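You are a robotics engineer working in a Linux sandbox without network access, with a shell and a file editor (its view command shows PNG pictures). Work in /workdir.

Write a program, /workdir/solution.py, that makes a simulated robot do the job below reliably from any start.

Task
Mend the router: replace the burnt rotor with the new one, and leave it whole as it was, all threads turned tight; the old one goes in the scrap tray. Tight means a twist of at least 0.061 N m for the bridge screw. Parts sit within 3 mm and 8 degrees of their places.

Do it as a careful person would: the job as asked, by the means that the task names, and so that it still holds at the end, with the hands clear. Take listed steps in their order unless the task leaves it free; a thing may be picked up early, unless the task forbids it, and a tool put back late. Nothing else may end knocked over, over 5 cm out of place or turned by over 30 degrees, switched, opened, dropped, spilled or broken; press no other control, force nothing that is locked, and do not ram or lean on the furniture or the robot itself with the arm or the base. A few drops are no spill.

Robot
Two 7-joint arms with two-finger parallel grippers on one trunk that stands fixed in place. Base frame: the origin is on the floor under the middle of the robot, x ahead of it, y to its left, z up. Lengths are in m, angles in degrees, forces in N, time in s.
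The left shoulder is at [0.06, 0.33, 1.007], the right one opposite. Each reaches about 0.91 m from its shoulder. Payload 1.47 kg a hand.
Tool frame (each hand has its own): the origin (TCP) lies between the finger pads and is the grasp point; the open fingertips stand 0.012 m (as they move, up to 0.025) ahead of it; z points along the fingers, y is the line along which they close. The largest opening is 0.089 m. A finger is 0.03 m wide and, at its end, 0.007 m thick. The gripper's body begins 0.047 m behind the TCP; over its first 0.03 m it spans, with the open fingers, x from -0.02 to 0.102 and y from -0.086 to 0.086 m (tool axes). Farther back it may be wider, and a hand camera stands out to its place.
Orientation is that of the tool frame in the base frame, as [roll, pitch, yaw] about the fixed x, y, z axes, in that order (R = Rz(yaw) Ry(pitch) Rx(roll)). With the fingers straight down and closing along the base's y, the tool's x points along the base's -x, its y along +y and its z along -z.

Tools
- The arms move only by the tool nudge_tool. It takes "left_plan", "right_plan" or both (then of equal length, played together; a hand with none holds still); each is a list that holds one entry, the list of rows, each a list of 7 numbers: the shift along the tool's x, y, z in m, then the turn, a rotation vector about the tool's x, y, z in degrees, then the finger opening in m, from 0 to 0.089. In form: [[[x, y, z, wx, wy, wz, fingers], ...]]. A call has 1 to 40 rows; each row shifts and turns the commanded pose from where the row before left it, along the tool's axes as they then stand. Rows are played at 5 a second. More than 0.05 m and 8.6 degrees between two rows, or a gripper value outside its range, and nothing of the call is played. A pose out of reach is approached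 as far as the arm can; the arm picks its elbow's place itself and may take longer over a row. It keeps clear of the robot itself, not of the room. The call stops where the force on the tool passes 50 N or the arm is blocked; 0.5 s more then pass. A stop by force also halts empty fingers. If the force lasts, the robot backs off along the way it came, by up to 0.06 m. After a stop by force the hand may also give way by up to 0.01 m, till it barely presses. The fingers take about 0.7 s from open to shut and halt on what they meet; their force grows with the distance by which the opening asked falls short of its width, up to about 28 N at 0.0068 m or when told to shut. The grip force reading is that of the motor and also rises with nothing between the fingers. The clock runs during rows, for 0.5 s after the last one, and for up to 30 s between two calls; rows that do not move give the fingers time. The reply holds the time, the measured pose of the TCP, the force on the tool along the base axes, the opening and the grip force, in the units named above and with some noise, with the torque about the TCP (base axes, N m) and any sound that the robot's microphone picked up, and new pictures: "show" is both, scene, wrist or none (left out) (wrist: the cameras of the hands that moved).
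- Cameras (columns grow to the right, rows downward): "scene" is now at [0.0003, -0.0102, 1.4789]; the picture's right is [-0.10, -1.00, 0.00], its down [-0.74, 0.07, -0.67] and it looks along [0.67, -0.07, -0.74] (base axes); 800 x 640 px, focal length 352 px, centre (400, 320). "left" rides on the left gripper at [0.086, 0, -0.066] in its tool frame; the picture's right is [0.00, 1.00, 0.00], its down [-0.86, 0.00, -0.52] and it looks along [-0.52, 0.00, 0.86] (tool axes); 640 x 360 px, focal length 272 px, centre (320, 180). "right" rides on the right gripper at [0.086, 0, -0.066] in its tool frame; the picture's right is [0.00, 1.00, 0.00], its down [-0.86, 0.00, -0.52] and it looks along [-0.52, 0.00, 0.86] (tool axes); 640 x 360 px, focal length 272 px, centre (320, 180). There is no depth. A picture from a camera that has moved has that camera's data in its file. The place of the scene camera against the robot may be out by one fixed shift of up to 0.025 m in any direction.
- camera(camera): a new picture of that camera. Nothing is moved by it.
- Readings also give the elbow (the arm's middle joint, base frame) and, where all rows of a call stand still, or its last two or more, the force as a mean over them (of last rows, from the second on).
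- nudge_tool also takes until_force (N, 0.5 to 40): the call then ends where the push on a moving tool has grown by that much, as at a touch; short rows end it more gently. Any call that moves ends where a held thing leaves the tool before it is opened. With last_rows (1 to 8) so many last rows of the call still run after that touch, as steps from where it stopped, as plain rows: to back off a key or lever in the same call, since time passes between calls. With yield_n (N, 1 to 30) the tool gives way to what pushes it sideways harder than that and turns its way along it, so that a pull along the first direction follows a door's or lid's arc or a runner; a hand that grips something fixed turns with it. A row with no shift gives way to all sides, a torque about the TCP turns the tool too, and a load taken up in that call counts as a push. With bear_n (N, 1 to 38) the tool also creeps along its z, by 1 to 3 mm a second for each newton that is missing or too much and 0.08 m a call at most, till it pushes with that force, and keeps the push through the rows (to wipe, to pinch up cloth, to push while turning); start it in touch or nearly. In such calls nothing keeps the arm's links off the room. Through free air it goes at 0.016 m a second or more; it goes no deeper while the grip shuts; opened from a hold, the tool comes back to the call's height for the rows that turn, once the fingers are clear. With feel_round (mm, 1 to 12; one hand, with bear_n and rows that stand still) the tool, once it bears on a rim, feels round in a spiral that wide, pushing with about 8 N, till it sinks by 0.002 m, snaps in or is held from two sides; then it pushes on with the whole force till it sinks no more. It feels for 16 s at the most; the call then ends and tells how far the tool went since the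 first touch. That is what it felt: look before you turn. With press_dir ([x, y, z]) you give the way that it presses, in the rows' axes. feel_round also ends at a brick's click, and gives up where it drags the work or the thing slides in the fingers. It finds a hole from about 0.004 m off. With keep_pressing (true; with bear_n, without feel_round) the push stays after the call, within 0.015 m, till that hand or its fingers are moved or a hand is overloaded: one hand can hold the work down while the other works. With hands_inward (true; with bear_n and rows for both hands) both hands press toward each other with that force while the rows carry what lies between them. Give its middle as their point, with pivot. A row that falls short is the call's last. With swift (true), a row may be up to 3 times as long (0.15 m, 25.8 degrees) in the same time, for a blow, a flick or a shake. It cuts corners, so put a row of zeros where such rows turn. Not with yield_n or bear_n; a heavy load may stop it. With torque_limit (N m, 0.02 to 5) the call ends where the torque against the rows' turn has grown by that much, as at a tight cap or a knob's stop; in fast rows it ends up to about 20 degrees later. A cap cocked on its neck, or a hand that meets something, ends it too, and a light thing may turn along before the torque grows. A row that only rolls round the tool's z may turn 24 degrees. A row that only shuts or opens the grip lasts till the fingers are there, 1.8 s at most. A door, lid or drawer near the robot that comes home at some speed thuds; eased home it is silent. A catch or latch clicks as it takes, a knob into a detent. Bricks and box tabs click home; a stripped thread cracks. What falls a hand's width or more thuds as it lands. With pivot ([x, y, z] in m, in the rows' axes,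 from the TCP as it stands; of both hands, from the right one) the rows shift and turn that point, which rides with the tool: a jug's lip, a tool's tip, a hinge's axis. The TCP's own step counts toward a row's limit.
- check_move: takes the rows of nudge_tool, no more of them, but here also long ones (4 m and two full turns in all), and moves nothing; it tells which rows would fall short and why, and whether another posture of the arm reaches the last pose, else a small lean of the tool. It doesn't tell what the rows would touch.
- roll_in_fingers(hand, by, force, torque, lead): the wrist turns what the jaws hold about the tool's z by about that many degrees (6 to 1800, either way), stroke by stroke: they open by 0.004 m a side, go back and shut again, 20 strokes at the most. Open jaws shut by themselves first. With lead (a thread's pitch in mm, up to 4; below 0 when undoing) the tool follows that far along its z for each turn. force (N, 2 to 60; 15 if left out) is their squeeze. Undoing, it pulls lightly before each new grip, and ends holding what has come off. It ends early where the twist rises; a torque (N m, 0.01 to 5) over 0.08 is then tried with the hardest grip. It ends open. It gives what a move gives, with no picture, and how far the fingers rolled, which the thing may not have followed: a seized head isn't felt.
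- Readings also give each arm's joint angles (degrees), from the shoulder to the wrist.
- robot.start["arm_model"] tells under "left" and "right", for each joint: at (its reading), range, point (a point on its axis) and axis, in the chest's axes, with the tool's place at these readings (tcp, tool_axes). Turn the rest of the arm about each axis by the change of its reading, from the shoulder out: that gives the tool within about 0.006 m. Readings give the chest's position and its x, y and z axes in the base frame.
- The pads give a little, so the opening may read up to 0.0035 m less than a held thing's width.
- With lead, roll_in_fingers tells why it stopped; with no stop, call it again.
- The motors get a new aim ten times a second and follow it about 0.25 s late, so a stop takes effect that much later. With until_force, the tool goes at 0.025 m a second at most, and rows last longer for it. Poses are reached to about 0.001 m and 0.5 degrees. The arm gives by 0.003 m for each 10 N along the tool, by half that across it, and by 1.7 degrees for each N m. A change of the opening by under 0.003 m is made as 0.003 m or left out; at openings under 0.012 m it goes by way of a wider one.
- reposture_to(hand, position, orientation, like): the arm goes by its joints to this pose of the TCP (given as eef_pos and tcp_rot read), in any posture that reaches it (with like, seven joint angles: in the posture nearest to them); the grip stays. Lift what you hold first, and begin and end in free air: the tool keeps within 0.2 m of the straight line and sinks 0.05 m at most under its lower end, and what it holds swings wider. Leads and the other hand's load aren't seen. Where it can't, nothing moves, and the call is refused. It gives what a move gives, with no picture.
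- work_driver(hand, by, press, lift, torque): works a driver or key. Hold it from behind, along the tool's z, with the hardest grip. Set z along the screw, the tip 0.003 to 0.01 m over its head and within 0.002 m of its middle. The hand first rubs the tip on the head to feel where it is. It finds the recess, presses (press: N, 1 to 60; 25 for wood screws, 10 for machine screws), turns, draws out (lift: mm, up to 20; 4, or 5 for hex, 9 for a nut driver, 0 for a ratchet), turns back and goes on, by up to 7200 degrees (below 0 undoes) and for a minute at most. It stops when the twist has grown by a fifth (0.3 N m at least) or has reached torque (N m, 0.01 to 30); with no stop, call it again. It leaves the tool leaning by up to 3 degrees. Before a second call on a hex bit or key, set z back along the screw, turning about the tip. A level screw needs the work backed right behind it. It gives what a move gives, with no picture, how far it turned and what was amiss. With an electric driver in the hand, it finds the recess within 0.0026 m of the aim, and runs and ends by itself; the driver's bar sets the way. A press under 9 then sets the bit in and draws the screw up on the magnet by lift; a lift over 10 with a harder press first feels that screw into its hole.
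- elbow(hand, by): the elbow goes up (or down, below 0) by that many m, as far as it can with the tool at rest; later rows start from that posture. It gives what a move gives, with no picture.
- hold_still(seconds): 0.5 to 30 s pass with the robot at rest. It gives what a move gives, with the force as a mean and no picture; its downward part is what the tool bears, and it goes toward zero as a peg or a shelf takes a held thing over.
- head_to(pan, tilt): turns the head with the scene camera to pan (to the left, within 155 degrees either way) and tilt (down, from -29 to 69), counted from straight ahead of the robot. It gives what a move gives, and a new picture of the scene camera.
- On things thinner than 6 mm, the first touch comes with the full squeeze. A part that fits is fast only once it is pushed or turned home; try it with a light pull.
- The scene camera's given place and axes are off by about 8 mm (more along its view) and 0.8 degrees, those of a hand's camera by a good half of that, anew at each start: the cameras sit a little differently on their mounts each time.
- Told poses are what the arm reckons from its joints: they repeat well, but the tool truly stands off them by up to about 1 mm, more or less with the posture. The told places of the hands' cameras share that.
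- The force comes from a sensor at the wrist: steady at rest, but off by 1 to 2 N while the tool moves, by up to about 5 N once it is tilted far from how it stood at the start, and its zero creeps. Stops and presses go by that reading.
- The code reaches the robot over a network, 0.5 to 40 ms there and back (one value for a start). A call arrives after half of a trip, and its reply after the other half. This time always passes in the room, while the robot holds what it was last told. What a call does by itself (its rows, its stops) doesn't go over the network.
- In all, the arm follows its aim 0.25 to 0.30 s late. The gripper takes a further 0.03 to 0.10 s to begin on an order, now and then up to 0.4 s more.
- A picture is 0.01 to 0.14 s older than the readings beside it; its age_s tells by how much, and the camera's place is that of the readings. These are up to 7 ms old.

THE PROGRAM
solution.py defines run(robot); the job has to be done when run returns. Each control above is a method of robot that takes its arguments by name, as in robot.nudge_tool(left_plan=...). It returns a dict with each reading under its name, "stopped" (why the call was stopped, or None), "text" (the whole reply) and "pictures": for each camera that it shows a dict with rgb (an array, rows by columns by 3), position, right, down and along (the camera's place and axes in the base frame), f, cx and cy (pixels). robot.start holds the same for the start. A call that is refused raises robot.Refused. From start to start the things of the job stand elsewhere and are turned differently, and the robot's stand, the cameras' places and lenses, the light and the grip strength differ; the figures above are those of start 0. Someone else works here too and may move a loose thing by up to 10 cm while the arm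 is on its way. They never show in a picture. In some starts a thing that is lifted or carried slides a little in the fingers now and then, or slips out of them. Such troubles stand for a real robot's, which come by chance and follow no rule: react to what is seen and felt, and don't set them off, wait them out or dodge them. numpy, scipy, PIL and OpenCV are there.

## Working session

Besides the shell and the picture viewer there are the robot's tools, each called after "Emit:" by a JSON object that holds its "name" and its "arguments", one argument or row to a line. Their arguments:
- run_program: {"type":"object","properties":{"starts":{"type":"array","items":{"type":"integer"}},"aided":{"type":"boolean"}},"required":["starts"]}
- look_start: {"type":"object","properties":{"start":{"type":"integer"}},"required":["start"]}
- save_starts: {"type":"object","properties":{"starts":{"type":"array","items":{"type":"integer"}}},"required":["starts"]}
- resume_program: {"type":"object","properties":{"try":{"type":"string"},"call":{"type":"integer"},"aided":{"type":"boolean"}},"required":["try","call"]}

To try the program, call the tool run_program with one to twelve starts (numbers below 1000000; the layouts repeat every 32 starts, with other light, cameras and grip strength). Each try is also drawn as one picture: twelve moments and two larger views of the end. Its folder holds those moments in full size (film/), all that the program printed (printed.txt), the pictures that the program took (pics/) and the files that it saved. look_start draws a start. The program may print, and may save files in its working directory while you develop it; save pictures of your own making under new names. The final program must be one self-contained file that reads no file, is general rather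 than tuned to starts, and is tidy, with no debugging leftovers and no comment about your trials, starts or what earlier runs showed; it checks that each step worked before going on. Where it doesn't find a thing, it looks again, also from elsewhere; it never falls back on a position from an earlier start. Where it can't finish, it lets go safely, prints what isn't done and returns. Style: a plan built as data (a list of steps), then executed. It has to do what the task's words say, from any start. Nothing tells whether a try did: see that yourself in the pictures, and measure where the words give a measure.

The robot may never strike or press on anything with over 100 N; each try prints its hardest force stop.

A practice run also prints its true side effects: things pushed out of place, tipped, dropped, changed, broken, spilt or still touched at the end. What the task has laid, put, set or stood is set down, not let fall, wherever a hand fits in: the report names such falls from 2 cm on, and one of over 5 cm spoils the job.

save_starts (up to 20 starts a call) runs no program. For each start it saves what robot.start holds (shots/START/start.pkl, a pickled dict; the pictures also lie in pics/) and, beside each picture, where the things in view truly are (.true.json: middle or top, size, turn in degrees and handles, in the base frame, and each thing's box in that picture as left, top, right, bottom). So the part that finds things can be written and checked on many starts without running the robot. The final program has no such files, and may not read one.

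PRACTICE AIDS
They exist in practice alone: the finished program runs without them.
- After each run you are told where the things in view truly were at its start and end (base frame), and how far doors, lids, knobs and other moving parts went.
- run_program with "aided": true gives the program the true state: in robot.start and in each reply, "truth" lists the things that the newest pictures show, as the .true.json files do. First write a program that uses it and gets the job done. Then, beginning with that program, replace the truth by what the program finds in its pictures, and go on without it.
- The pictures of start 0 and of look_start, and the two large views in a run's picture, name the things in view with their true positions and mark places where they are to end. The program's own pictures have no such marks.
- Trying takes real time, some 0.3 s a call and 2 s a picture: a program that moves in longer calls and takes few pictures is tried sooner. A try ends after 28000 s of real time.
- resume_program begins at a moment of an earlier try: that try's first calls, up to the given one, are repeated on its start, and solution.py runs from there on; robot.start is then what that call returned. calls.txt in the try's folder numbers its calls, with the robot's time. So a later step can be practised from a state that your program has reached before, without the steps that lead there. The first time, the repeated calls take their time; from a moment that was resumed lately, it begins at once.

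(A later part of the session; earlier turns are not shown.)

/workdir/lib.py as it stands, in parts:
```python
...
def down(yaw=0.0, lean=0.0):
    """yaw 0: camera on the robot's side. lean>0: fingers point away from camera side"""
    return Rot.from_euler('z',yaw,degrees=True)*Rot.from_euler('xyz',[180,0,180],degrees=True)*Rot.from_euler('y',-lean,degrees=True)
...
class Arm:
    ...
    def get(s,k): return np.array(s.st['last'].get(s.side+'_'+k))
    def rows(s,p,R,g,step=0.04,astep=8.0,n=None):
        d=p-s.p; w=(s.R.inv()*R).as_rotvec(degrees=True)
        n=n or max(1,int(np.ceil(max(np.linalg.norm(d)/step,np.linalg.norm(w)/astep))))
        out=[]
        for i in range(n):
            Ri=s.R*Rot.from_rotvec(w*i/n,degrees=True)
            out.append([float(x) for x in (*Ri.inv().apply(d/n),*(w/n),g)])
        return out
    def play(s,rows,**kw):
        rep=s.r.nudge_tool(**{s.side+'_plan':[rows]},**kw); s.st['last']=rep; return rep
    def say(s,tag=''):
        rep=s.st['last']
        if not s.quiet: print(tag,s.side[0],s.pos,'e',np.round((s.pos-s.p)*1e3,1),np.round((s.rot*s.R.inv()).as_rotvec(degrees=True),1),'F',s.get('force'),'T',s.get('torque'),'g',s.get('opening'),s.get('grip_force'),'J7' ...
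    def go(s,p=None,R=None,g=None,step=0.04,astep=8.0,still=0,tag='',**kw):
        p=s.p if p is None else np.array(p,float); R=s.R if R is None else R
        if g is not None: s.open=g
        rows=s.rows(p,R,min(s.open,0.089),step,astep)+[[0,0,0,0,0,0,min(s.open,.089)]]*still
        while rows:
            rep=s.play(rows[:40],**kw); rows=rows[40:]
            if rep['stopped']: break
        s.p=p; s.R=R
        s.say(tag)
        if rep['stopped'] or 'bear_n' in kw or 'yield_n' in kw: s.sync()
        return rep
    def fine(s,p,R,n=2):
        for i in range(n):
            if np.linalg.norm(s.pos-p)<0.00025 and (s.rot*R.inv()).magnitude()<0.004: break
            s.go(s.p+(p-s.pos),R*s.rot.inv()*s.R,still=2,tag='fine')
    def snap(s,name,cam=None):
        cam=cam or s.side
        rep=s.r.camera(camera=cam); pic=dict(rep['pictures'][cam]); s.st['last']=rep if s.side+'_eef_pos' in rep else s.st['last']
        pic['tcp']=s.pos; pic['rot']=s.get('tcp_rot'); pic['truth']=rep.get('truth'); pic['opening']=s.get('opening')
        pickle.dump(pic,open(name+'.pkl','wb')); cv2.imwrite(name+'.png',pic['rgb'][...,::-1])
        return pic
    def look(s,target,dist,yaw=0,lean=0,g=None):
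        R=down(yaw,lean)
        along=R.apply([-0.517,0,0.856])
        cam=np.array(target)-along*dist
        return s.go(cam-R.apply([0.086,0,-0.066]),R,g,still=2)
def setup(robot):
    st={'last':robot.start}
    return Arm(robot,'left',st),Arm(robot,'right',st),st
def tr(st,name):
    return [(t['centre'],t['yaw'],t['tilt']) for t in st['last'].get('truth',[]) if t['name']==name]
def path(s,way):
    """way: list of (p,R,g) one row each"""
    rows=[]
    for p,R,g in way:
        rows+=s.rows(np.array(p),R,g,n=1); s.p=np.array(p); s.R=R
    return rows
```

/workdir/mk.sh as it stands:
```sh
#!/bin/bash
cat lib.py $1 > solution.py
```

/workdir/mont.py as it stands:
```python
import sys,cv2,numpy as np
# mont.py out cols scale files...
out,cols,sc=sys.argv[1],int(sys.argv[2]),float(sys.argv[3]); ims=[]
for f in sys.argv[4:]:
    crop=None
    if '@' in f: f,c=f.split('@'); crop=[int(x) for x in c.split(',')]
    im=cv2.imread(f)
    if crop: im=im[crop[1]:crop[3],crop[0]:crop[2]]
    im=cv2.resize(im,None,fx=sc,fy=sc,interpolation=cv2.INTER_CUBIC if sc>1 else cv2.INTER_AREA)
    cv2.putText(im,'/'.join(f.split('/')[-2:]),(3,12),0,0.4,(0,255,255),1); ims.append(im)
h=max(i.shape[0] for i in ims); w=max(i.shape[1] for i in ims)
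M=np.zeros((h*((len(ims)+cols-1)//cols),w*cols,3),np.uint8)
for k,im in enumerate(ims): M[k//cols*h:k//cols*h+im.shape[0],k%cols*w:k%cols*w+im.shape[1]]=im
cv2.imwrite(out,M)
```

View /workdir/v/a.jpg

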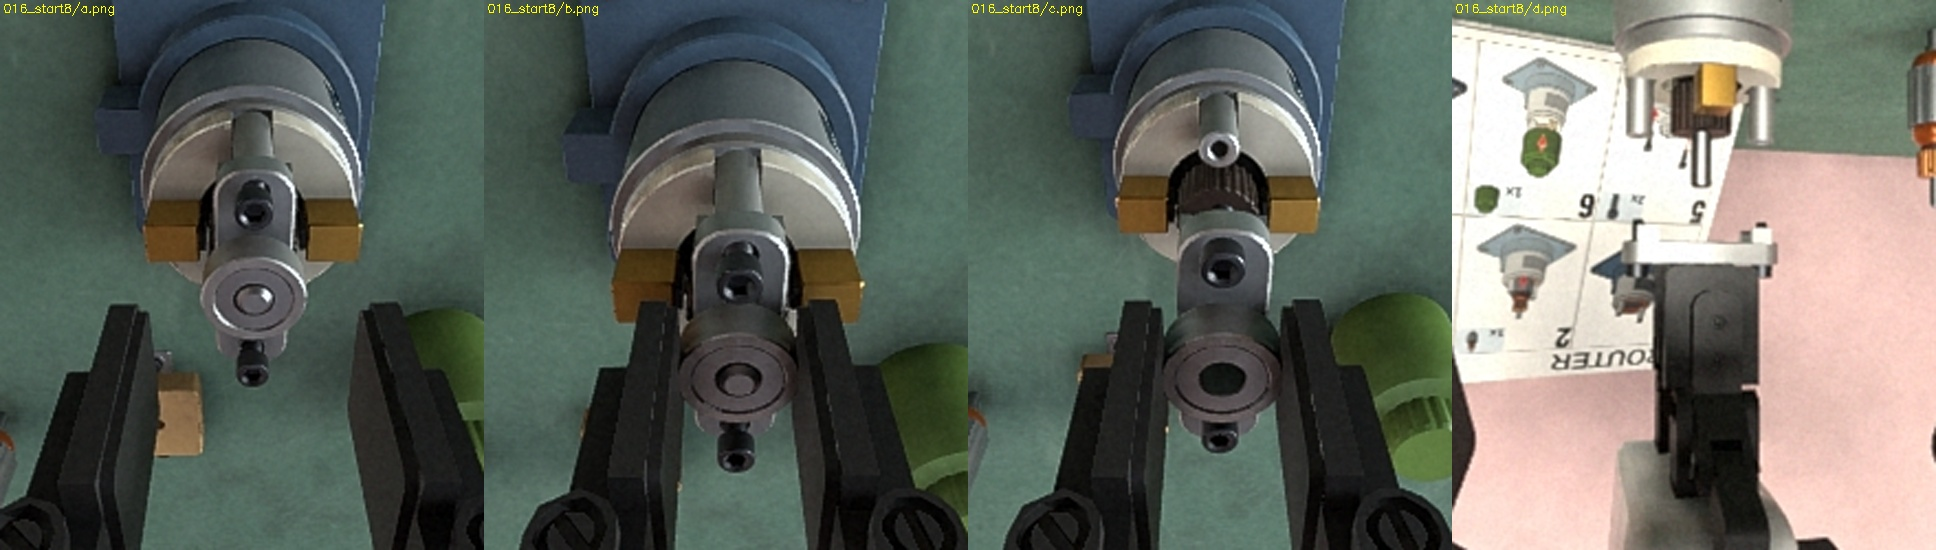

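```bash
cd /workdir; tail -3 runs/016_start8/calls.txt; python3 - <<'EOF'
s=open('lib.py').read()
s=s.replace("""        for i in range(n):
            Ri=s.R*Rot.from_rotvec(w*i/n,degrees=True)
            out.append([float(x) for x in (*Ri.inv().apply(d/n),*(w/n),g)])
        return out""","""        q=s.p.copy(); p0=s.p.copy()
        for i in range(n):
            Ri=s.R*Rot.from_rotvec(w*i/n,degrees=True)
            v=np.round(Ri.inv().apply(p0+d*(i+1)/n-q),4); q=q+Ri.apply(v)
            out.append([float(x) for x in (*v,*(w/n),g)])
        s.p=q; s.R=R
        return out""")
s=s.replace("        s.p=p; s.R=R\n        s.say(tag)","        s.say(tag)").replace("; s.p=np.array(p); s.R=R\n    return rows","\n    return rows")
open('lib.py','w').write(s)
EOF
cat > e12.py <<'EOF'
def run(robot):
    L,R,st=setup(robot)
    R.go([0.35,-0.25,1.0]); R.go(None,down(0))
    c=np.array([0.5487,0.094,0])
    B=np.array([0.44,0.11,0]); G=np.array([0.44,0.02,0])
    L.go(B+[0,0,0.92]); L.go(B+[0,0,0.79],step=0.02); L.go(B+[0,0,0.77],step=0.001,until_force=2,tag='bridge down')
    L.go(g=0.04,still=3); L.go(L.p+[0,0,0.04],still=2); L.snap('a'); print(tr(st,'bearing bridge'),tr(st,'bridge screw'))
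    L.go(B+[0,0,0.91],g=0.072); L.go(c+[0,0,0.91],still=2); L.snap('b')
    L.go(c+[0,0,0.8545],step=0.01); L.fine(c+[0,0,0.8545],down(99)); L.go(g=0,still=4); L.snap('c')
    for k in range(4):
        L.go(L.p+[0,0,0.0015],still=1); print('    ',tr(st,'brush ring'))
    L.go(c+[0,0,0.91],step=0.004); L.go(G+[0,0,0.91]); L.go(G+[0,0,0.78],step=0.02); L.go(G+[0,0,0.76],step=0.001,until_force=2,tag='ring down')
    L.go(g=0.072,still=3); L.go(L.p+[0,0,0.04],still=2); L.snap('d'); print(tr(st,'brush ring'))
    L.go(G+[0,0,0.91],g=0.04); L.go(c+[0,0,0.91],still=2); L.snap('e')
    print('MARK',st['last']['time_s'])
    L.go(c+[0,0,0.86],step=0.01); L.fine(c+[0,0,0.86],down(99)); L.go(g=0,still=4); L.snap('f')
    for k in range(4):
        L.go(L.p+[0,0,0.0015],still=1); print('    ',tr(st,'burnt rotor'))
    L.go(c+[0,0,0.975],step=0.005); print('    ',tr(st,'burnt rotor')); L.snap('g')
    L.go([0.549,0.25,0.975])
    R.go([0.45,0,1.0])
    R.look(c+[0,0,0.83],0.17,0,-25); R.snap('h')
    R.look(c+[0,0,0.83],0.15,0,10); R.snap('i')
    R.go([0.35,-0.2,1.0],down(0))
    L.go(c+[0,0,0.975])
    print('MARK',st['last']['time_s'])
EOF
./mk.sh e12.py
```

```text
67 321.3 s camera
68 324.7 s nudge_tool
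69 324.7 s camera
```

Emit:
{"name": "resume_program", "arguments": {
  "try": "runs/016_start8",
  "call": 69,
  "aided": true
}}

```text
start 8: the program ran to its end; ended at 391 s after 49 calls; force stops 0; side effects: rt burnt is still touched; picture: runs/017_start8/film.png
truly, at the start (base frame, m): new rotor middle [0.658, 0.302, 0.8], turned 69.0 degrees; router cap middle [0.549, 0.094, 0.856], turned -81.0 degrees; scrap tray inside top [0.499, -0.195, 0.744], turned -76.0 degrees; hex screwdriver middle [0.632, -0.116, 0.808], turned -81.0 degrees; scrap tray middle [0.499, -0.195, 0.754], turned -76.0 degrees
truly, at the end (base frame, m): new rotor middle [0.658, 0.302, 0.8], turned 69.0 degrees; brush ring middle [0.44, 0.02, 0.751], turned -81.0 degrees; bearing bridge middle [0.441, 0.109, 0.751], turned -82.0 degrees; bridge screw middle [0.437, 0.132, 0.75], turned 168.0 degrees; bridge screw middle [0.444, 0.086, 0.75], turned 164.0 degrees; router cap middle [0.429, 0.22, 0.778], turned -81.0 degrees; burnt rotor middle [0.548, 0.094, 0.924], turned -81.0 degrees; scrap tray inside top [0.499, -0.195, 0.744], turned -76.0 degrees; hex screwdriver middle [0.632, -0.116, 0.808], turned -81.0 degrees; leaflet middle [0.855, 0.006, 0.873], turned -96.0 degrees; scrap tray middle [0.499, -0.195, 0.754], turned -76.0 degrees
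[-0.1  0.   0.3] T [0.02 0.   0.  ] g 0.0718 0.0 J7 -50.7  
[([0.44, 0.02, 0.751], -81.0, 0)]
 l [0.4393 0.0203 0.9096] e [-0.7  0.3 -0.4] [ 0.  -0.1  0. ] F [ 0.1 -0.3  0. ] T [0.04 0.   0.  ] g 0.0399 0.0 J7 -45.1  
 l [0.5486 0.0942 0.9103] e [-0.1  0.2  0.3] [0. 0. 0.] F [-0.1 -0.2  0.2] T [ 0.04 -0.02 -0.01] g 0.0399 0.1 J7 -63.6  
MARK 366.1
 l [0.5486 0.0943 0.8593] e [-0.1  0.3 -0.7] [0. 0. 0.] F [-0.3 -0.2  0.2] T [ 0.04 -0.05 -0.01] g 0.0399 0.1 J7 -65.4  
fine l [0.5483 0.0938 0.8605] e [-0.5  0.1 -0.2] [ 0.  -0.1 -0. ] F [ 0.  -0.5  0.5] T [ 0.09  0.01 -0.01] g 0.0399 0.1 J7 -65.4  
fine l [0.5497 0.0939 0.8603] e [ 0.5 -0.   0.1] [ 0.  -0.2 -0. ] F [ 0.  -0.5  0.3] T [ 0.08  0.   -0.01] g 0.0399 0.1 J7 -65.5  
 l [0.5495 0.0939 0.8602] e [ 0.3 -0.  -0. ] [ 0.  -0.1 -0. ] F [-0.8 -0.2  0.3] T [ 0.02  0.06 -0.01] g 0.0228 20.0 J7 -65.5  
 l [0.5494 0.094  0.8602] e [ 0.2  0.1 -1.5] [ 0.  -0.2 -0. ] F [-0.3 -0.5 -2. ] T [ 0.05 -0.02 -0.01] g 0.0228 20.3 J7 -65.4  
     [([0.549, 0.094, 0.81], -81.0, 1)]
 l [0.5491 0.0942 0.8623] e [-0.1  0.3 -0.9] [ 0.  -0.2 -0. ] F [-0.2 -0.1 -3.1] T [ 0.03 -0.03 -0.03] g 0.0228 20.0 J7 -65.3  
     [([0.549, 0.094, 0.812], -81.0, 1)]
 l [0.5493 0.094  0.8631] e [ 0.1  0.1 -1.6] [ 0.  -0.2 -0. ] F [-0.4 -0.3 -3.2] T [ 0.06 -0.07 -0.03] g 0.0228 20.1 J7 -65.3  
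     [([0.549, 0.094, 0.813], -81.0, 1)]
 l [0.5493 0.0935 0.865 ] e [ 0.1 -0.4 -1.2] [ 0.  -0.2 -0. ] F [ 0.   0.  -3.3] T [ 0.03 -0.01 -0.01] g 0.0228 20.2 J7 -65.1  
     [([0.549, 0.094, 0.815], -81.0, 1)]
 l [0.5488 0.0942 0.9748] e [ 0.1  0.2 -0.2] [ 0.  -0.3 -0. ] F [-0.2 -0.2 -3.5] T [ 0.04 -0.03 -0.02] g 0.0228 19.7 J7 -61.2  
     [([0.549, 0.094, 0.924], -81.0, 1)]
 l [0.5485 0.2493 0.974 ] e [-0.5 -0.7 -1. ] [ 0.  -0.2 -0.1] F [-0.6 -0.6 -3.2] T [ 0.09 -0.08 -0.01] g 0.0228 20.1 J7 -74.4  
 r [ 0.4502 -0.0014  1.    ] e [ 0.2 -1.4 -0. ] [-0.  -0.1 -0.3] F [ 0.4  0.3 -0.2] T [-0.04  0.03  0.  ] g 0.0889 0.0 J7 17.5  
 r [0.4597 0.0056 0.9946] e [-120.9  -88.4   91.8] [  0.2 -23.5  -0.4] F [0.3 0.1 0.1] T [-0.01  0.04  0.01] g 0.0889 0.2 J7 30.3  
 r [0.4317 0.0059 0.9717] e [-114.5  -88.1   78.7] [  0.1 -23.6  -0.3] F [0.8 0.7 0.1] T [-0.06  0.1  -0.08] g 0.0889 0.1 J7 38.6  
 r [ 0.245  -0.2378  0.9863] e [-105.   -37.8  -13.7] [  0.5 -25.6  -0.3] F [0.8 0.7 0.1] T [-0.09  0.1  -0.05] g 0.0889 0.1 J7 15.8  
 l [0.5486 0.0938 0.9747] e [-0.1 -0.2 -0.3] [ 0.  -0.1 -0.1] F [ 0.4  0.1 -3.1] T [ 0.    0.03 -0.01] g 0.0228 19.6 J7 -61.5  
MARK 391.4
```

```bash
cd /workdir; D=$(ls -d runs/* | tail -1); grep -E "down|MARK|\(\[" $D/printed.txt | cut -c1-170 | head -12;  python3 mont.py v/a.jpg 4 2.2 $D/{a,b,c,d,e,g,h,i}.png@210,80,430,330
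```

```text
bridge down l [0.4404 0.1099 0.7785] e [ 0.4 -0.1  8.5] [-0.1  0.2 -0.1] F [-0.2 -0.3  0.5] T [ 0.03 -0.06 -0.01] g 0.0239 19.6 J7 -61.8  stopped in row 14 (left hand): t
[([0.441, 0.109, 0.751], -82.0, 0)] [([0.437, 0.132, 0.75], 168.0, 0), ([0.444, 0.086, 0.75], 164.0, 0)]
     [([0.549, 0.094, 0.837], -81.0, 0)]
     [([0.549, 0.094, 0.838], -81.0, 0)]
     [([0.549, 0.094, 0.84], -81.0, 0)]
     [([0.549, 0.094, 0.841], -81.0, 0)]
ring down l [0.4399 0.0198 0.774 ] e [-0.1 -0.2 14. ] [-0.  -0.   0.2] F [ 0.  -0.4  0.5] T [ 0.05 -0.02  0.  ] g 0.0559 19.6 J7 -53.7  stopped in row 9 (left hand): the 
[([0.44, 0.02, 0.751], -81.0, 0)]
MARK 366.1
     [([0.549, 0.094, 0.81], -81.0, 1)]
     [([0.549, 0.094, 0.812], -81.0, 1)]
     [([0.549, 0.094, 0.813], -81.0, 1)]
```

View /workdir/v/a.jpg

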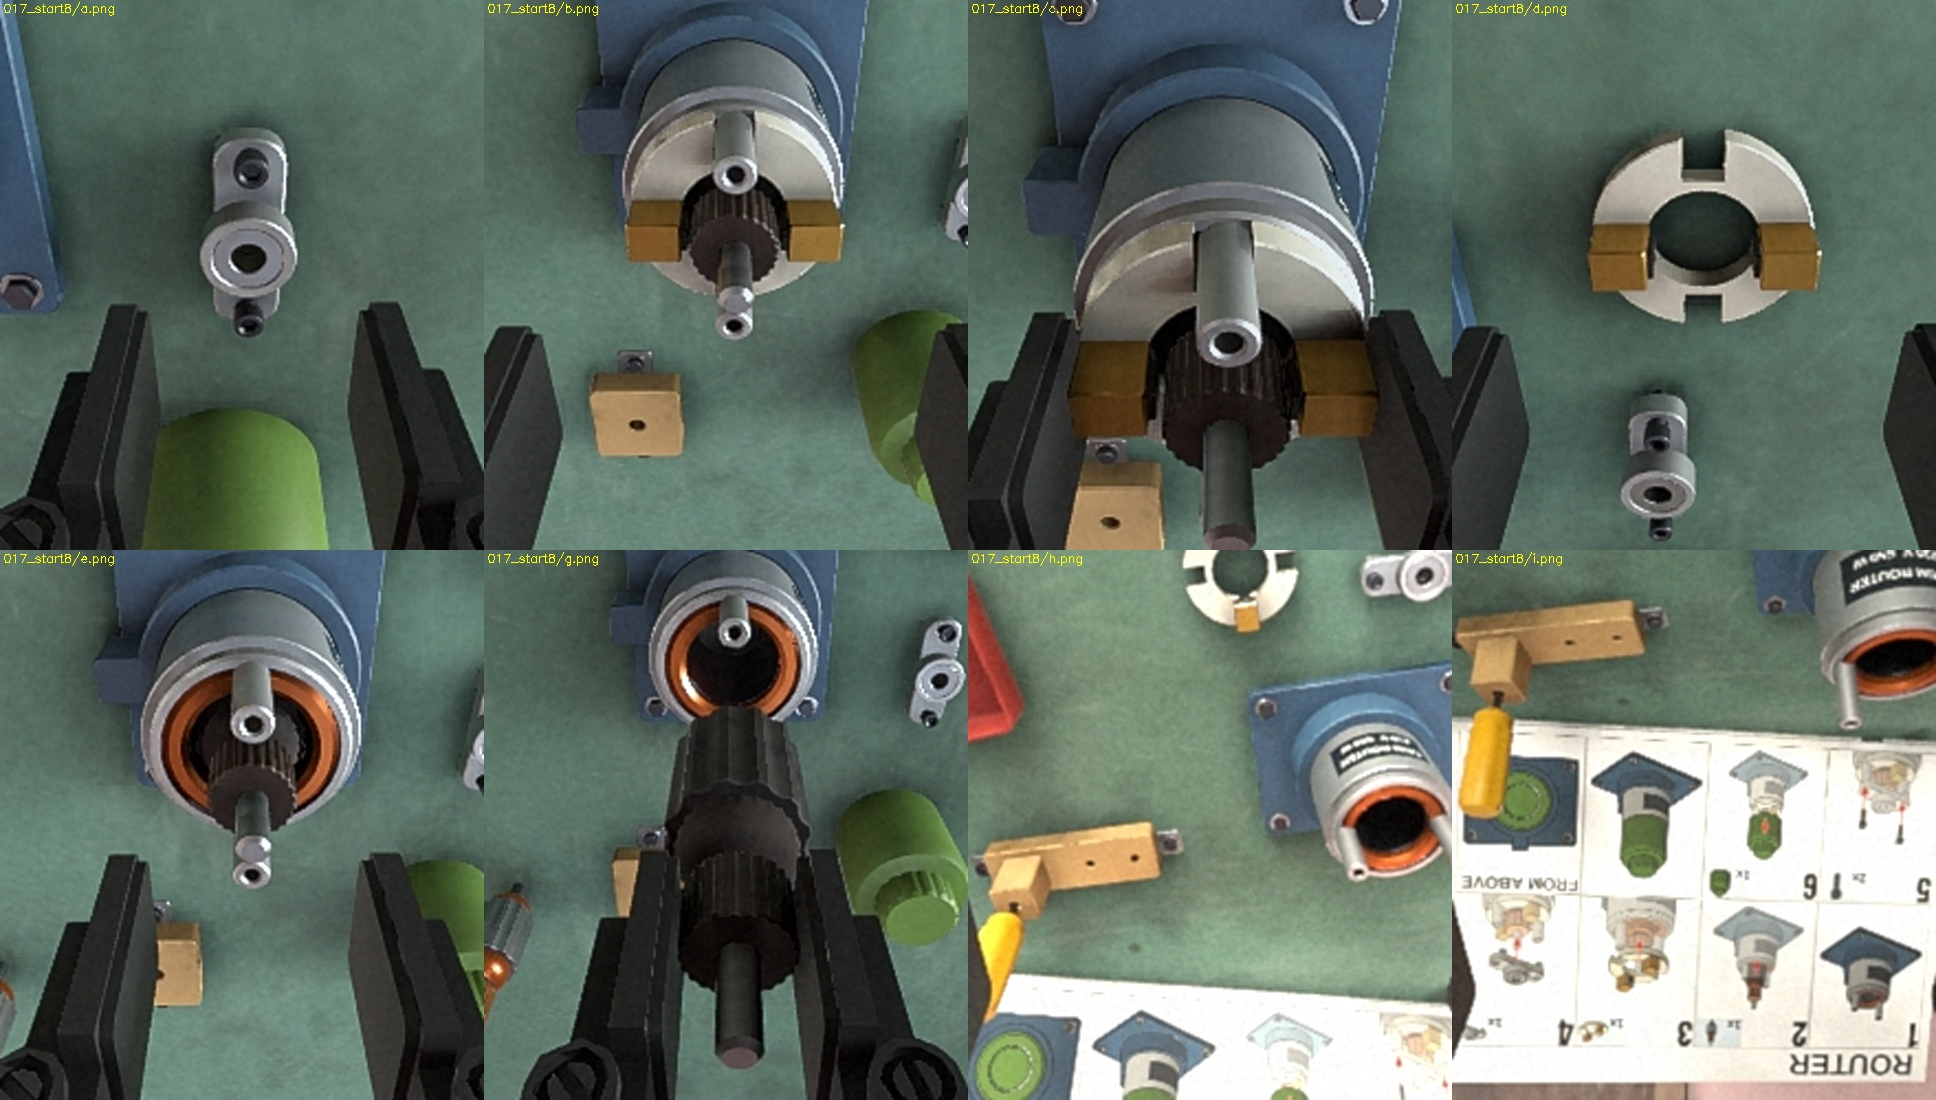

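```bash
cd /workdir; tail -1 runs/017_start8/calls.txt; cat > e13.py <<'EOF'
def run(robot):
    L,R,st=setup(robot)
    c=np.array([0.5490,0.094,0])
    B=np.array([0.4405,0.1097,0]); G=np.array([0.44,0.02,0])
    def trial(name,z0,z1,offs,step=0.003):
        for d in offs:
            p=c+[d[0]*1e-3,d[1]*1e-3,0]; Rr=down(99+(d[2] if len(d)>2 else 0))
            L.quiet=True; L.go(p+[0,0,z0],Rr,step=0.01); L.fine(p+[0,0,z0],Rr,1); L.quiet=False
            L.go(L.p*[1,1,0]+[0,0,z1],step=step,until_force=3,tag=f'{name} {d}'); print('    ',tr(st,name))
        L.quiet=True
    trial('burnt rotor',0.935,0.857,[(0,2),(2,0),(0,-3.5),(3.5,0),(0,0)],0.005)
    L.go(g=0.04,still=3); L.go(c+[0,0,0.91],still=2); print('REL',tr(st,'burnt rotor'))
    L.go(G+[0,0,0.91],g=0.072); L.go(G+[0,0,0.7735]); L.fine(G+[0,0,0.7735],down(99)); L.go(g=0,still=4)
    L.go(G+[0,0,0.91]); L.go(c+[0,0,0.91]); L.snap('a')
    trial('brush ring',0.89,0.852,[(0,1.5),(1.5,0),(0,-3),(3,0),(0,0,4),(0,0)])
    L.go(g=0.072,still=3); L.go(c+[0,0,0.91],still=2); print('REL',tr(st,'brush ring'))
    L.go(B+[0,0,0.91],g=0.04); L.go(B+[0,0,0.7785]); L.fine(B+[0,0,0.7785],down(99)); L.go(g=0,still=4)
    L.go(B+[0,0,0.92]); L.go(c+[0,0,0.92]); L.snap('b')
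    trial('bearing bridge',0.908,0.883,[(0,1),(1,0),(0,-2),(-2,0),(0,0,3),(0,0,-5),(0,0)],0.002)
    L.go(g=0.04,still=3); L.go(c+[0,0,0.91],still=2); print('REL',tr(st,'bearing bridge'),tr(st,'bridge screw')); L.snap('c')
EOF
./mk.sh e13.py
```

```text
118 391.4 s nudge_tool
```

Emit:
{"name": "resume_program", "arguments": {
  "try": "runs/017_start8",
  "call": 118,
  "aided": true
}}

```text
start 8: the program ran to its end; ended at 494 s after 77 calls; force stops 0; side effects: none; picture: runs/018_start8/film.png
truly, at the start (base frame, m): new rotor middle [0.658, 0.302, 0.8], turned 69.0 degrees; router cap middle [0.549, 0.094, 0.856], turned -81.0 degrees; scrap tray inside top [0.499, -0.195, 0.744], turned -76.0 degrees; hex screwdriver middle [0.632, -0.116, 0.808], turned -81.0 degrees; scrap tray middle [0.499, -0.195, 0.754], turned -76.0 degrees
truly, at the end (base frame, m): new rotor middle [0.658, 0.302, 0.8], turned 69.0 degrees; brush ring middle [0.549, 0.094, 0.835], turned -81.0 degrees; bearing bridge middle [0.548, 0.093, 0.858], turned -81.0 degrees; bridge screw middle [0.543, 0.116, 0.862], turned 163.0 degrees; bridge screw middle [0.552, 0.071, 0.859], turned 149.0 degrees; router cap middle [0.429, 0.22, 0.778], turned -81.0 degrees; burnt rotor middle [0.549, 0.094, 0.81], turned -84.0 degrees; scrap tray inside top [0.499, -0.195, 0.744], turned -76.0 degrees; hex screwdriver middle [0.632, -0.116, 0.808], turned -81.0 degrees; leaflet middle [0.855, 0.006, 0.873], turned -96.0 degrees; scrap tray middle [0.499, -0.195, 0.754], turned -76.0 degrees
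-81.0, 0)]
bearing bridge (0, 1) l [0.5494 0.096  0.9029] e [-0.5  0.8 19.9] [-0.3 -0.4  0.1] F [-0.2  0.  -0.3] T [ 0.   -0.03 -0.02] g 0.0239 19.9 J7 -63.6  stopped in row 5 (left hand): the force on the tool changed by as much as was asked; the commanded pose now lies on the row's line, as far along as th
     [([0.55, 0.095, 0.876], -82.0, 1)]
bearing bridge (1, 0) l [0.5499 0.094  0.8898] e [-0.4 -1.7  6.8] [0.3 0.2 0.1] F [-0.8  0.1  0.6] T [ 0.03 -0.04 -0.02] g 0.0239 19.6 J7 -63.3  stopped in row 12 (left hand): the force on the tool changed by as much as was asked; the commanded pose now lies on the row's line, as far along as t
     [([0.55, 0.093, 0.863], -82.0, 1)]
bearing bridge (0, -2) l [0.5493 0.0925 0.9008] e [ 0.2  1.3 17.8] [-0.2  0.1 -0.4] F [-0.7  0.4 -0.3] T [ 0.01 -0.04 -0.01] g 0.0239 19.8 J7 -62.9  stopped in row 6 (left hand): the force on the tool changed by as much as was asked; the commanded pose now lies on the row's line, as far along as th
     [([0.549, 0.092, 0.874], -82.0, 1)]
bearing bridge (-2, 0) l [0.5478 0.0942 0.885 ] e [ 0.6 -0.6  2. ] [ 0.1 -0.3  0.4] F [0.9 0.4 1.1] T [ 0.03 -0.1   0.03] g 0.0239 19.8 J7 -62.6  stopped in row 13 (left hand): the force on the tool changed by as much as was asked; the commanded pose now lies on the row's line, as far along as t
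     [([0.548, 0.094, 0.858], -82.0, 0)]
bearing bridge (0, 0, 3) l [0.5496 0.0944 0.9031] e [-0.6 -0.1 20.1] [ 0.2  0.  -0. ] F [-0.8  0.1  0.3] T [-0.01 -0.02 -0.02] g 0.0239 19.8 J7 -58.9  stopped in row 5 (left hand): the force on the tool changed by as much as was asked; the commanded pose now lies on the row's line, as far along as th
     [([0.55, 0.094, 0.874], -81.0, 9)]
bearing bridge (0, 0, -5) l [0.5486 0.0938 0.8951] e [-0.1 -0.1 12.1] [-0.4  0.1 -0.2] F [-0.3  0.  -0.3] T [ 0.   -0.03 -0.01] g 0.0239 19.9 J7 -67.5  stopped in row 9 (left hand): the force on the tool changed by as much as was asked; the commanded pose now lies on the row's line, as far along as th
     [([0.549, 0.093, 0.866], -89.0, 7)]
bearing bridge (0, 0) l [0.5477 0.095  0.8901] e [-0.5  0.5  7.1] [ 0.4 -0.   0.1] F [-0.5 -0.4  0.4] T [0.03 0.01 0.01] g 0.0239 19.7 J7 -62.5  stopped in row 12 (left hand): the force on the tool changed by as much as was asked; the commanded pose now lies on the row's line, as far along as t
     [([0.548, 0.094, 0.861], -84.0, 5)]
REL [([0.548, 0.093, 0.858], -81.0, 0)] [([0.543, 0.116, 0.862], 163.0, 16), ([0.552, 0.071, 0.859], 149.0, 0)]
```

```bash
cd /workdir; D=$(ls -d runs/* | tail -1); cat $D/printed.txt | cut -c1-140 | head -24; tail -1 $D/calls.txt
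```

```text
burnt rotor (0, 2) l [0.5484 0.0953 0.9301] e [-0.1 -0.9 73.1] [-0.2 -0.1 -0.2] F [ 0.1 -0.2 -3.4] T [ 0.02  0.   -0.01] g 0.0228 19.9 J7 -6
     [([0.548, 0.097, 0.883], -81.0, 2)]
burnt rotor (2, 0) l [0.5506 0.0935 0.9002] e [ 0.1  0.5 43.2] [0.1 0.4 0.3] F [-0.8 -0.2 -2.5] T [-0.02  0.04 -0.02] g 0.0228 20.0 J7 -63.3
     [([0.55, 0.094, 0.854], -80.0, 1)]
burnt rotor (0, -3.5) l [0.5485 0.0905 0.9304] e [-0.1  0.3 73.4] [-0.2 -0.3  0. ] F [ 0.3 -0.2 -2.5] T [ 0.04 -0.04 -0.02] g 0.0228 19.9 J7
     [([0.549, 0.091, 0.884], -81.0, 0)]
burnt rotor (3.5, 0) l [0.553  0.0938 0.9026] e [ 0.2 -0.1 45.6] [ 0.3 -0.2 -0.1] F [-0.2 -0.1 -2.6] T [ 0.   -0.03 -0.01] g 0.0228 19.7 J7 
     [([0.553, 0.094, 0.856], -81.0, 1)]
burnt rotor (0, 0) l [0.5487 0.0939 0.8565] e [-0.2  0.3 -0.5] [-0.3  0.2 -0. ] F [-0.3 -0.2 -3.1] T [ 0.04 -0.06 -0.01] g 0.0228 20.0 J7 -6
     [([0.549, 0.094, 0.81], -81.0, 0)]
REL [([0.549, 0.094, 0.81], -81.0, 0)]
brush ring (0, 1.5) l [0.5482 0.0955 0.8858] e [-0.3  0.4 33.8] [ 0.1  0.1 -0. ] F [ 0.  -0.1  0.9] T [ 0.02 -0.03 -0.02] g 0.0559 19.9 J7 -
     [([0.548, 0.096, 0.863], -81.0, 1)]
brush ring (1.5, 0) l [0.551  0.0942 0.886 ] e [ 0.5 -0.4 34. ] [-0.4  0.   0. ] F [-0.1  0.1  0.4] T [ 0.   -0.05  0.  ] g 0.0559 20.2 J7 -
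     [([0.551, 0.094, 0.863], -81.0, 0)]
brush ring (0, -3) l [0.55   0.0911 0.8861] e [ 0.5  0.1 34.1] [0.1 0.1 0. ] F [-0.3 -0.1  0.7] T [ 0.04 -0.01 -0.01] g 0.0559 19.9 J7 -63.3
     [([0.55, 0.091, 0.863], -81.0, 1)]
brush ring (3, 0) l [0.5522 0.0931 0.886 ] e [-0.3 -0.3 34. ] [ 0.2 -0.4  0. ] F [ 0.2 -0.3  0.4] T [ 0.07  0.   -0.02] g 0.0559 19.9 J7 -63
     [([0.552, 0.093, 0.863], -81.0, 0)]
brush ring (0, 0, 4) l [0.55   0.0938 0.8858] e [ 0.1 -0.3 33.8] [-0.   0.6 -0.2] F [ 0.1 -0.4  0.7] T [ 0.06 -0.01 -0.02] g 0.0559 19.6 J7 
     [([0.55, 0.094, 0.863], -77.0, 1)]
brush ring (0, 0) l [0.5499 0.094  0.8857] e [ 0.4  0.5 33.7] [ 0.2 -0.1 -0.1] F [-0.6 -0.1  0.4] T [ 0.04  0.   -0.01] g 0.0559 19.4 J7 -63
     [([0.55, 0.094, 0.863], -81.0, 0)]
REL [([0.548, 0.094, 0.835], -81.0, 0)]
195 494.3 s camera
```

```bash
cd /workdir; cat > e14.py <<'EOF'
def run(robot):
    L,R,st=setup(robot)
    c=np.array([0.5487,0.094,0])
    def mean(n=4):
        T=[];F=[]
        for i in range(n):
            st['last']=robot.hold_still(seconds=0.5); T.append(L.get('torque')); F.append(L.get('force'))
        F=np.mean(F,0);T=np.mean(T,0); r=L.pos-s; 
        return np.round(F,1),round(T[2]+r[0]*F[1]-r[1]*F[0],3)
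    for sg in (-1,1):
        s=c+Rot.from_euler('z',9,degrees=True).apply([0,0.023*sg,0])
        def pose(a,z,off=0.010*sg):
            Rr=down(99+a); return s+[0,0,z]-Rr.apply([off,0,0]),Rr
        L.go(*pose(30,0.91),g=0.014,still=2); L.fine(*pose(30,0.91))
        z=0.8857
        L.go(*pose(30,z),step=0.003); print(mean())
        L.quiet=True
        if sg<0:
            L.go(g=0,still=3)
            for a in range(25,-35,-5):
                L.go(*pose(a,z)); print(a,mean(),L.get('opening'),tr(st,'bridge screw')[-1])
            L.go(g=0.013,still=2); L.go(*pose(0,z)); L.go(*pose(30,z))
        for n in (12,12,7,7,3,3,3,3):
            way=[(*pose(30,z),0)]+[(*pose(30-60*(i+1)/n,z),0) for i in range(n)]
            L.play(path(L,way),swift=True); print(n,L.get('opening'),L.get('force'),[t[1] for t in tr(st,'bridge screw')])
            way=[(*pose(-30,z),0.013)]+[(*pose(a,z),0.013) for a in (-10,10,30,30)]
            L.play(path(L,way),swift=True)
        L.go(L.p+[0,0,0.025])
EOF
./mk.sh e14.py
```

```text
(no output)
```

Emit:
{"name": "resume_program", "arguments": {
  "try": "runs/011_start8",
  "call": 15,
  "aided": true
}}

```text
start 8: the program ran to its end; ended at 180 s after 114 calls; force stops 0; side effects: none; picture: runs/019_start8/film.png
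truly, at the start (base frame, m): new rotor middle [0.658, 0.302, 0.8], turned 69.0 degrees; router cap middle [0.549, 0.094, 0.856], turned -81.0 degrees; scrap tray inside top [0.499, -0.195, 0.744], turned -76.0 degrees; hex screwdriver middle [0.632, -0.116, 0.808], turned -81.0 degrees; scrap tray middle [0.499, -0.195, 0.754], turned -76.0 degrees
truly, at the end (base frame, m): new rotor middle [0.658, 0.302, 0.8], turned 69.0 degrees; brush ring middle [0.549, 0.094, 0.835], turned -81.0 degrees; bearing bridge middle [0.549, 0.094, 0.858], turned -81.0 degrees; bridge screw middle [0.545, 0.117, 0.854], turned -97.0 degrees; bridge screw middle [0.552, 0.071, 0.854], turned -96.0 degrees; router cap middle [0.429, 0.22, 0.778], turned -81.0 degrees; burnt rotor middle [0.549, 0.094, 0.81], turned -81.0 degrees; scrap tray inside top [0.499, -0.195, 0.744], turned -76.0 degrees; hex screwdriver middle [0.632, -0.116, 0.808], turned -81.0 degrees; leaflet middle [0.855, 0.006, 0.873], turned -96.0 degrees; scrap tray middle [0.499, -0.195, 0.754], turned -76.0 degrees
 l [0.5581 0.063  0.9082] e [-0.5 -0.5 -1.8] [0.2 0.4 0.1] F [-0.2  0.1 -0.1] T [-0.01 -0.02 -0.01] g 0.0141 0.0 J7 -32.1  
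fine l [0.559  0.0642 0.9102] e [-0.1  0.2 -1.6] [-0.   0.2  0.2] F [-0.2  0.   0.1] T [ 0.01 -0.03  0.  ] g 0.0141 0.1 J7 -32.3  
fine l [0.558  0.0634 0.9103] e [-0.7  0.1 -1.3] [-0.3  0.   0.3] F [-0.1 -0.1  0.1] T [ 0.04 -0.01 -0.01] g 0.0141 0.2 J7 -32.2  
 l [0.5579 0.0641 0.8849] e [-0.7  0.6 -0.8] [0.2 0.3 0.1] F [-0.8  1.3  2.3] T [0.05 0.   0.01] g 0.0141 0.1 J7 -32.7  
(array([-0.8,  1.3,  2.6]), np.float64(0.011))
25 (array([-0.7, -0.2,  2.9]), np.float64(0.016)) 0.0072 ([0.552, 0.071, 0.854], -84.0, 0)
20 (array([-0.4,  0.3,  3.2]), np.float64(0.028)) 0.0072 ([0.552, 0.071, 0.854], -88.0, 0)
15 (array([ 1.1, -0.8,  2.6]), np.float64(0.027)) 0.0072 ([0.552, 0.071, 0.854], -91.0, 0)
10 (array([ 0. , -0.3,  4.2]), np.float64(0.042)) 0.0076 ([0.552, 0.071, 0.854], -94.0, 0)
5 (array([ 0.8, -0.1,  3.9]), np.float64(0.045)) 0.0076 ([0.552, 0.071, 0.854], -94.0, 0)
0 (array([-0.2,  0.1,  4.1]), np.float64(0.033)) 0.008 ([0.552, 0.071, 0.854], -95.0, 0)
-5 (array([0.8, 0.2, 3.1]), np.float64(0.022)) 0.008 ([0.552, 0.071, 0.854], -95.0, 0)
-10 (array([ 1.3, -0.2,  2.9]), np.float64(0.004)) 0.008 ([0.552, 0.071, 0.854], -95.0, 0)
-15 (array([ 1.5, -0. ,  2.8]), np.float64(-0.006)) 0.0084 ([0.552, 0.071, 0.854], -95.0, 0)
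-20 (array([2. , 0.1, 2.6]), np.float64(-0.014)) 0.008 ([0.552, 0.071, 0.854], -95.0, 0)
-25 (array([1.6, 0.5, 2.8]), np.float64(-0.013)) 0.008 ([0.552, 0.071, 0.854], -95.0, 0)
-30 (array([2.8, 0. , 2.3]), np.float64(-0.02)) 0.008 ([0.552, 0.071, 0.854], -94.0, 0)
12 0.008 [2.5 0.2 2.2] [-81.0, -95.0]
12 0.008 [ 2.4 -0.4  2.5] [-81.0, -95.0]
7 0.008 [ 2.4 -0.7  1.9] [-81.0, -96.0]
7 0.008 [ 2.  -1.1  2.3] [-81.0, -96.0]
3 0.008 [ 2.2 -0.1  2.7] [-81.0, -96.0]
3 0.008 [2.6 0.2 2.4] [-81.0, -96.0]
3 0.008 [ 2.5 -0.1  3.1] [-81.0, -97.0]
3 0.008 [ 2.6 -0.1  2.7] [-81.0, -97.0]
(array([ 0.5, -1.3,  2.4]), np.float64(-0.008))
12 0.008 [1.2 1.2 3.3] [-94.0, -97.0]
12 0.008 [2.2 0.2 2.7] [-95.0, -97.0]
7 0.008 [1.4 0.6 3.1] [-95.0, -97.0]
7 0.008 [1.8 0.1 3.1] [-96.0, -97.0]
3 0.008 [1.9 0.  3.3] [-96.0, -97.0]
3 0.008 [ 2.4 -0.7  2.7] [-96.0, -97.0]
3 0.008 [1.2 0.3 3.3] [-97.0, -97.0]
3 0.008 [ 2.4 -0.1  2.9] [-97.0, -96.0]
```

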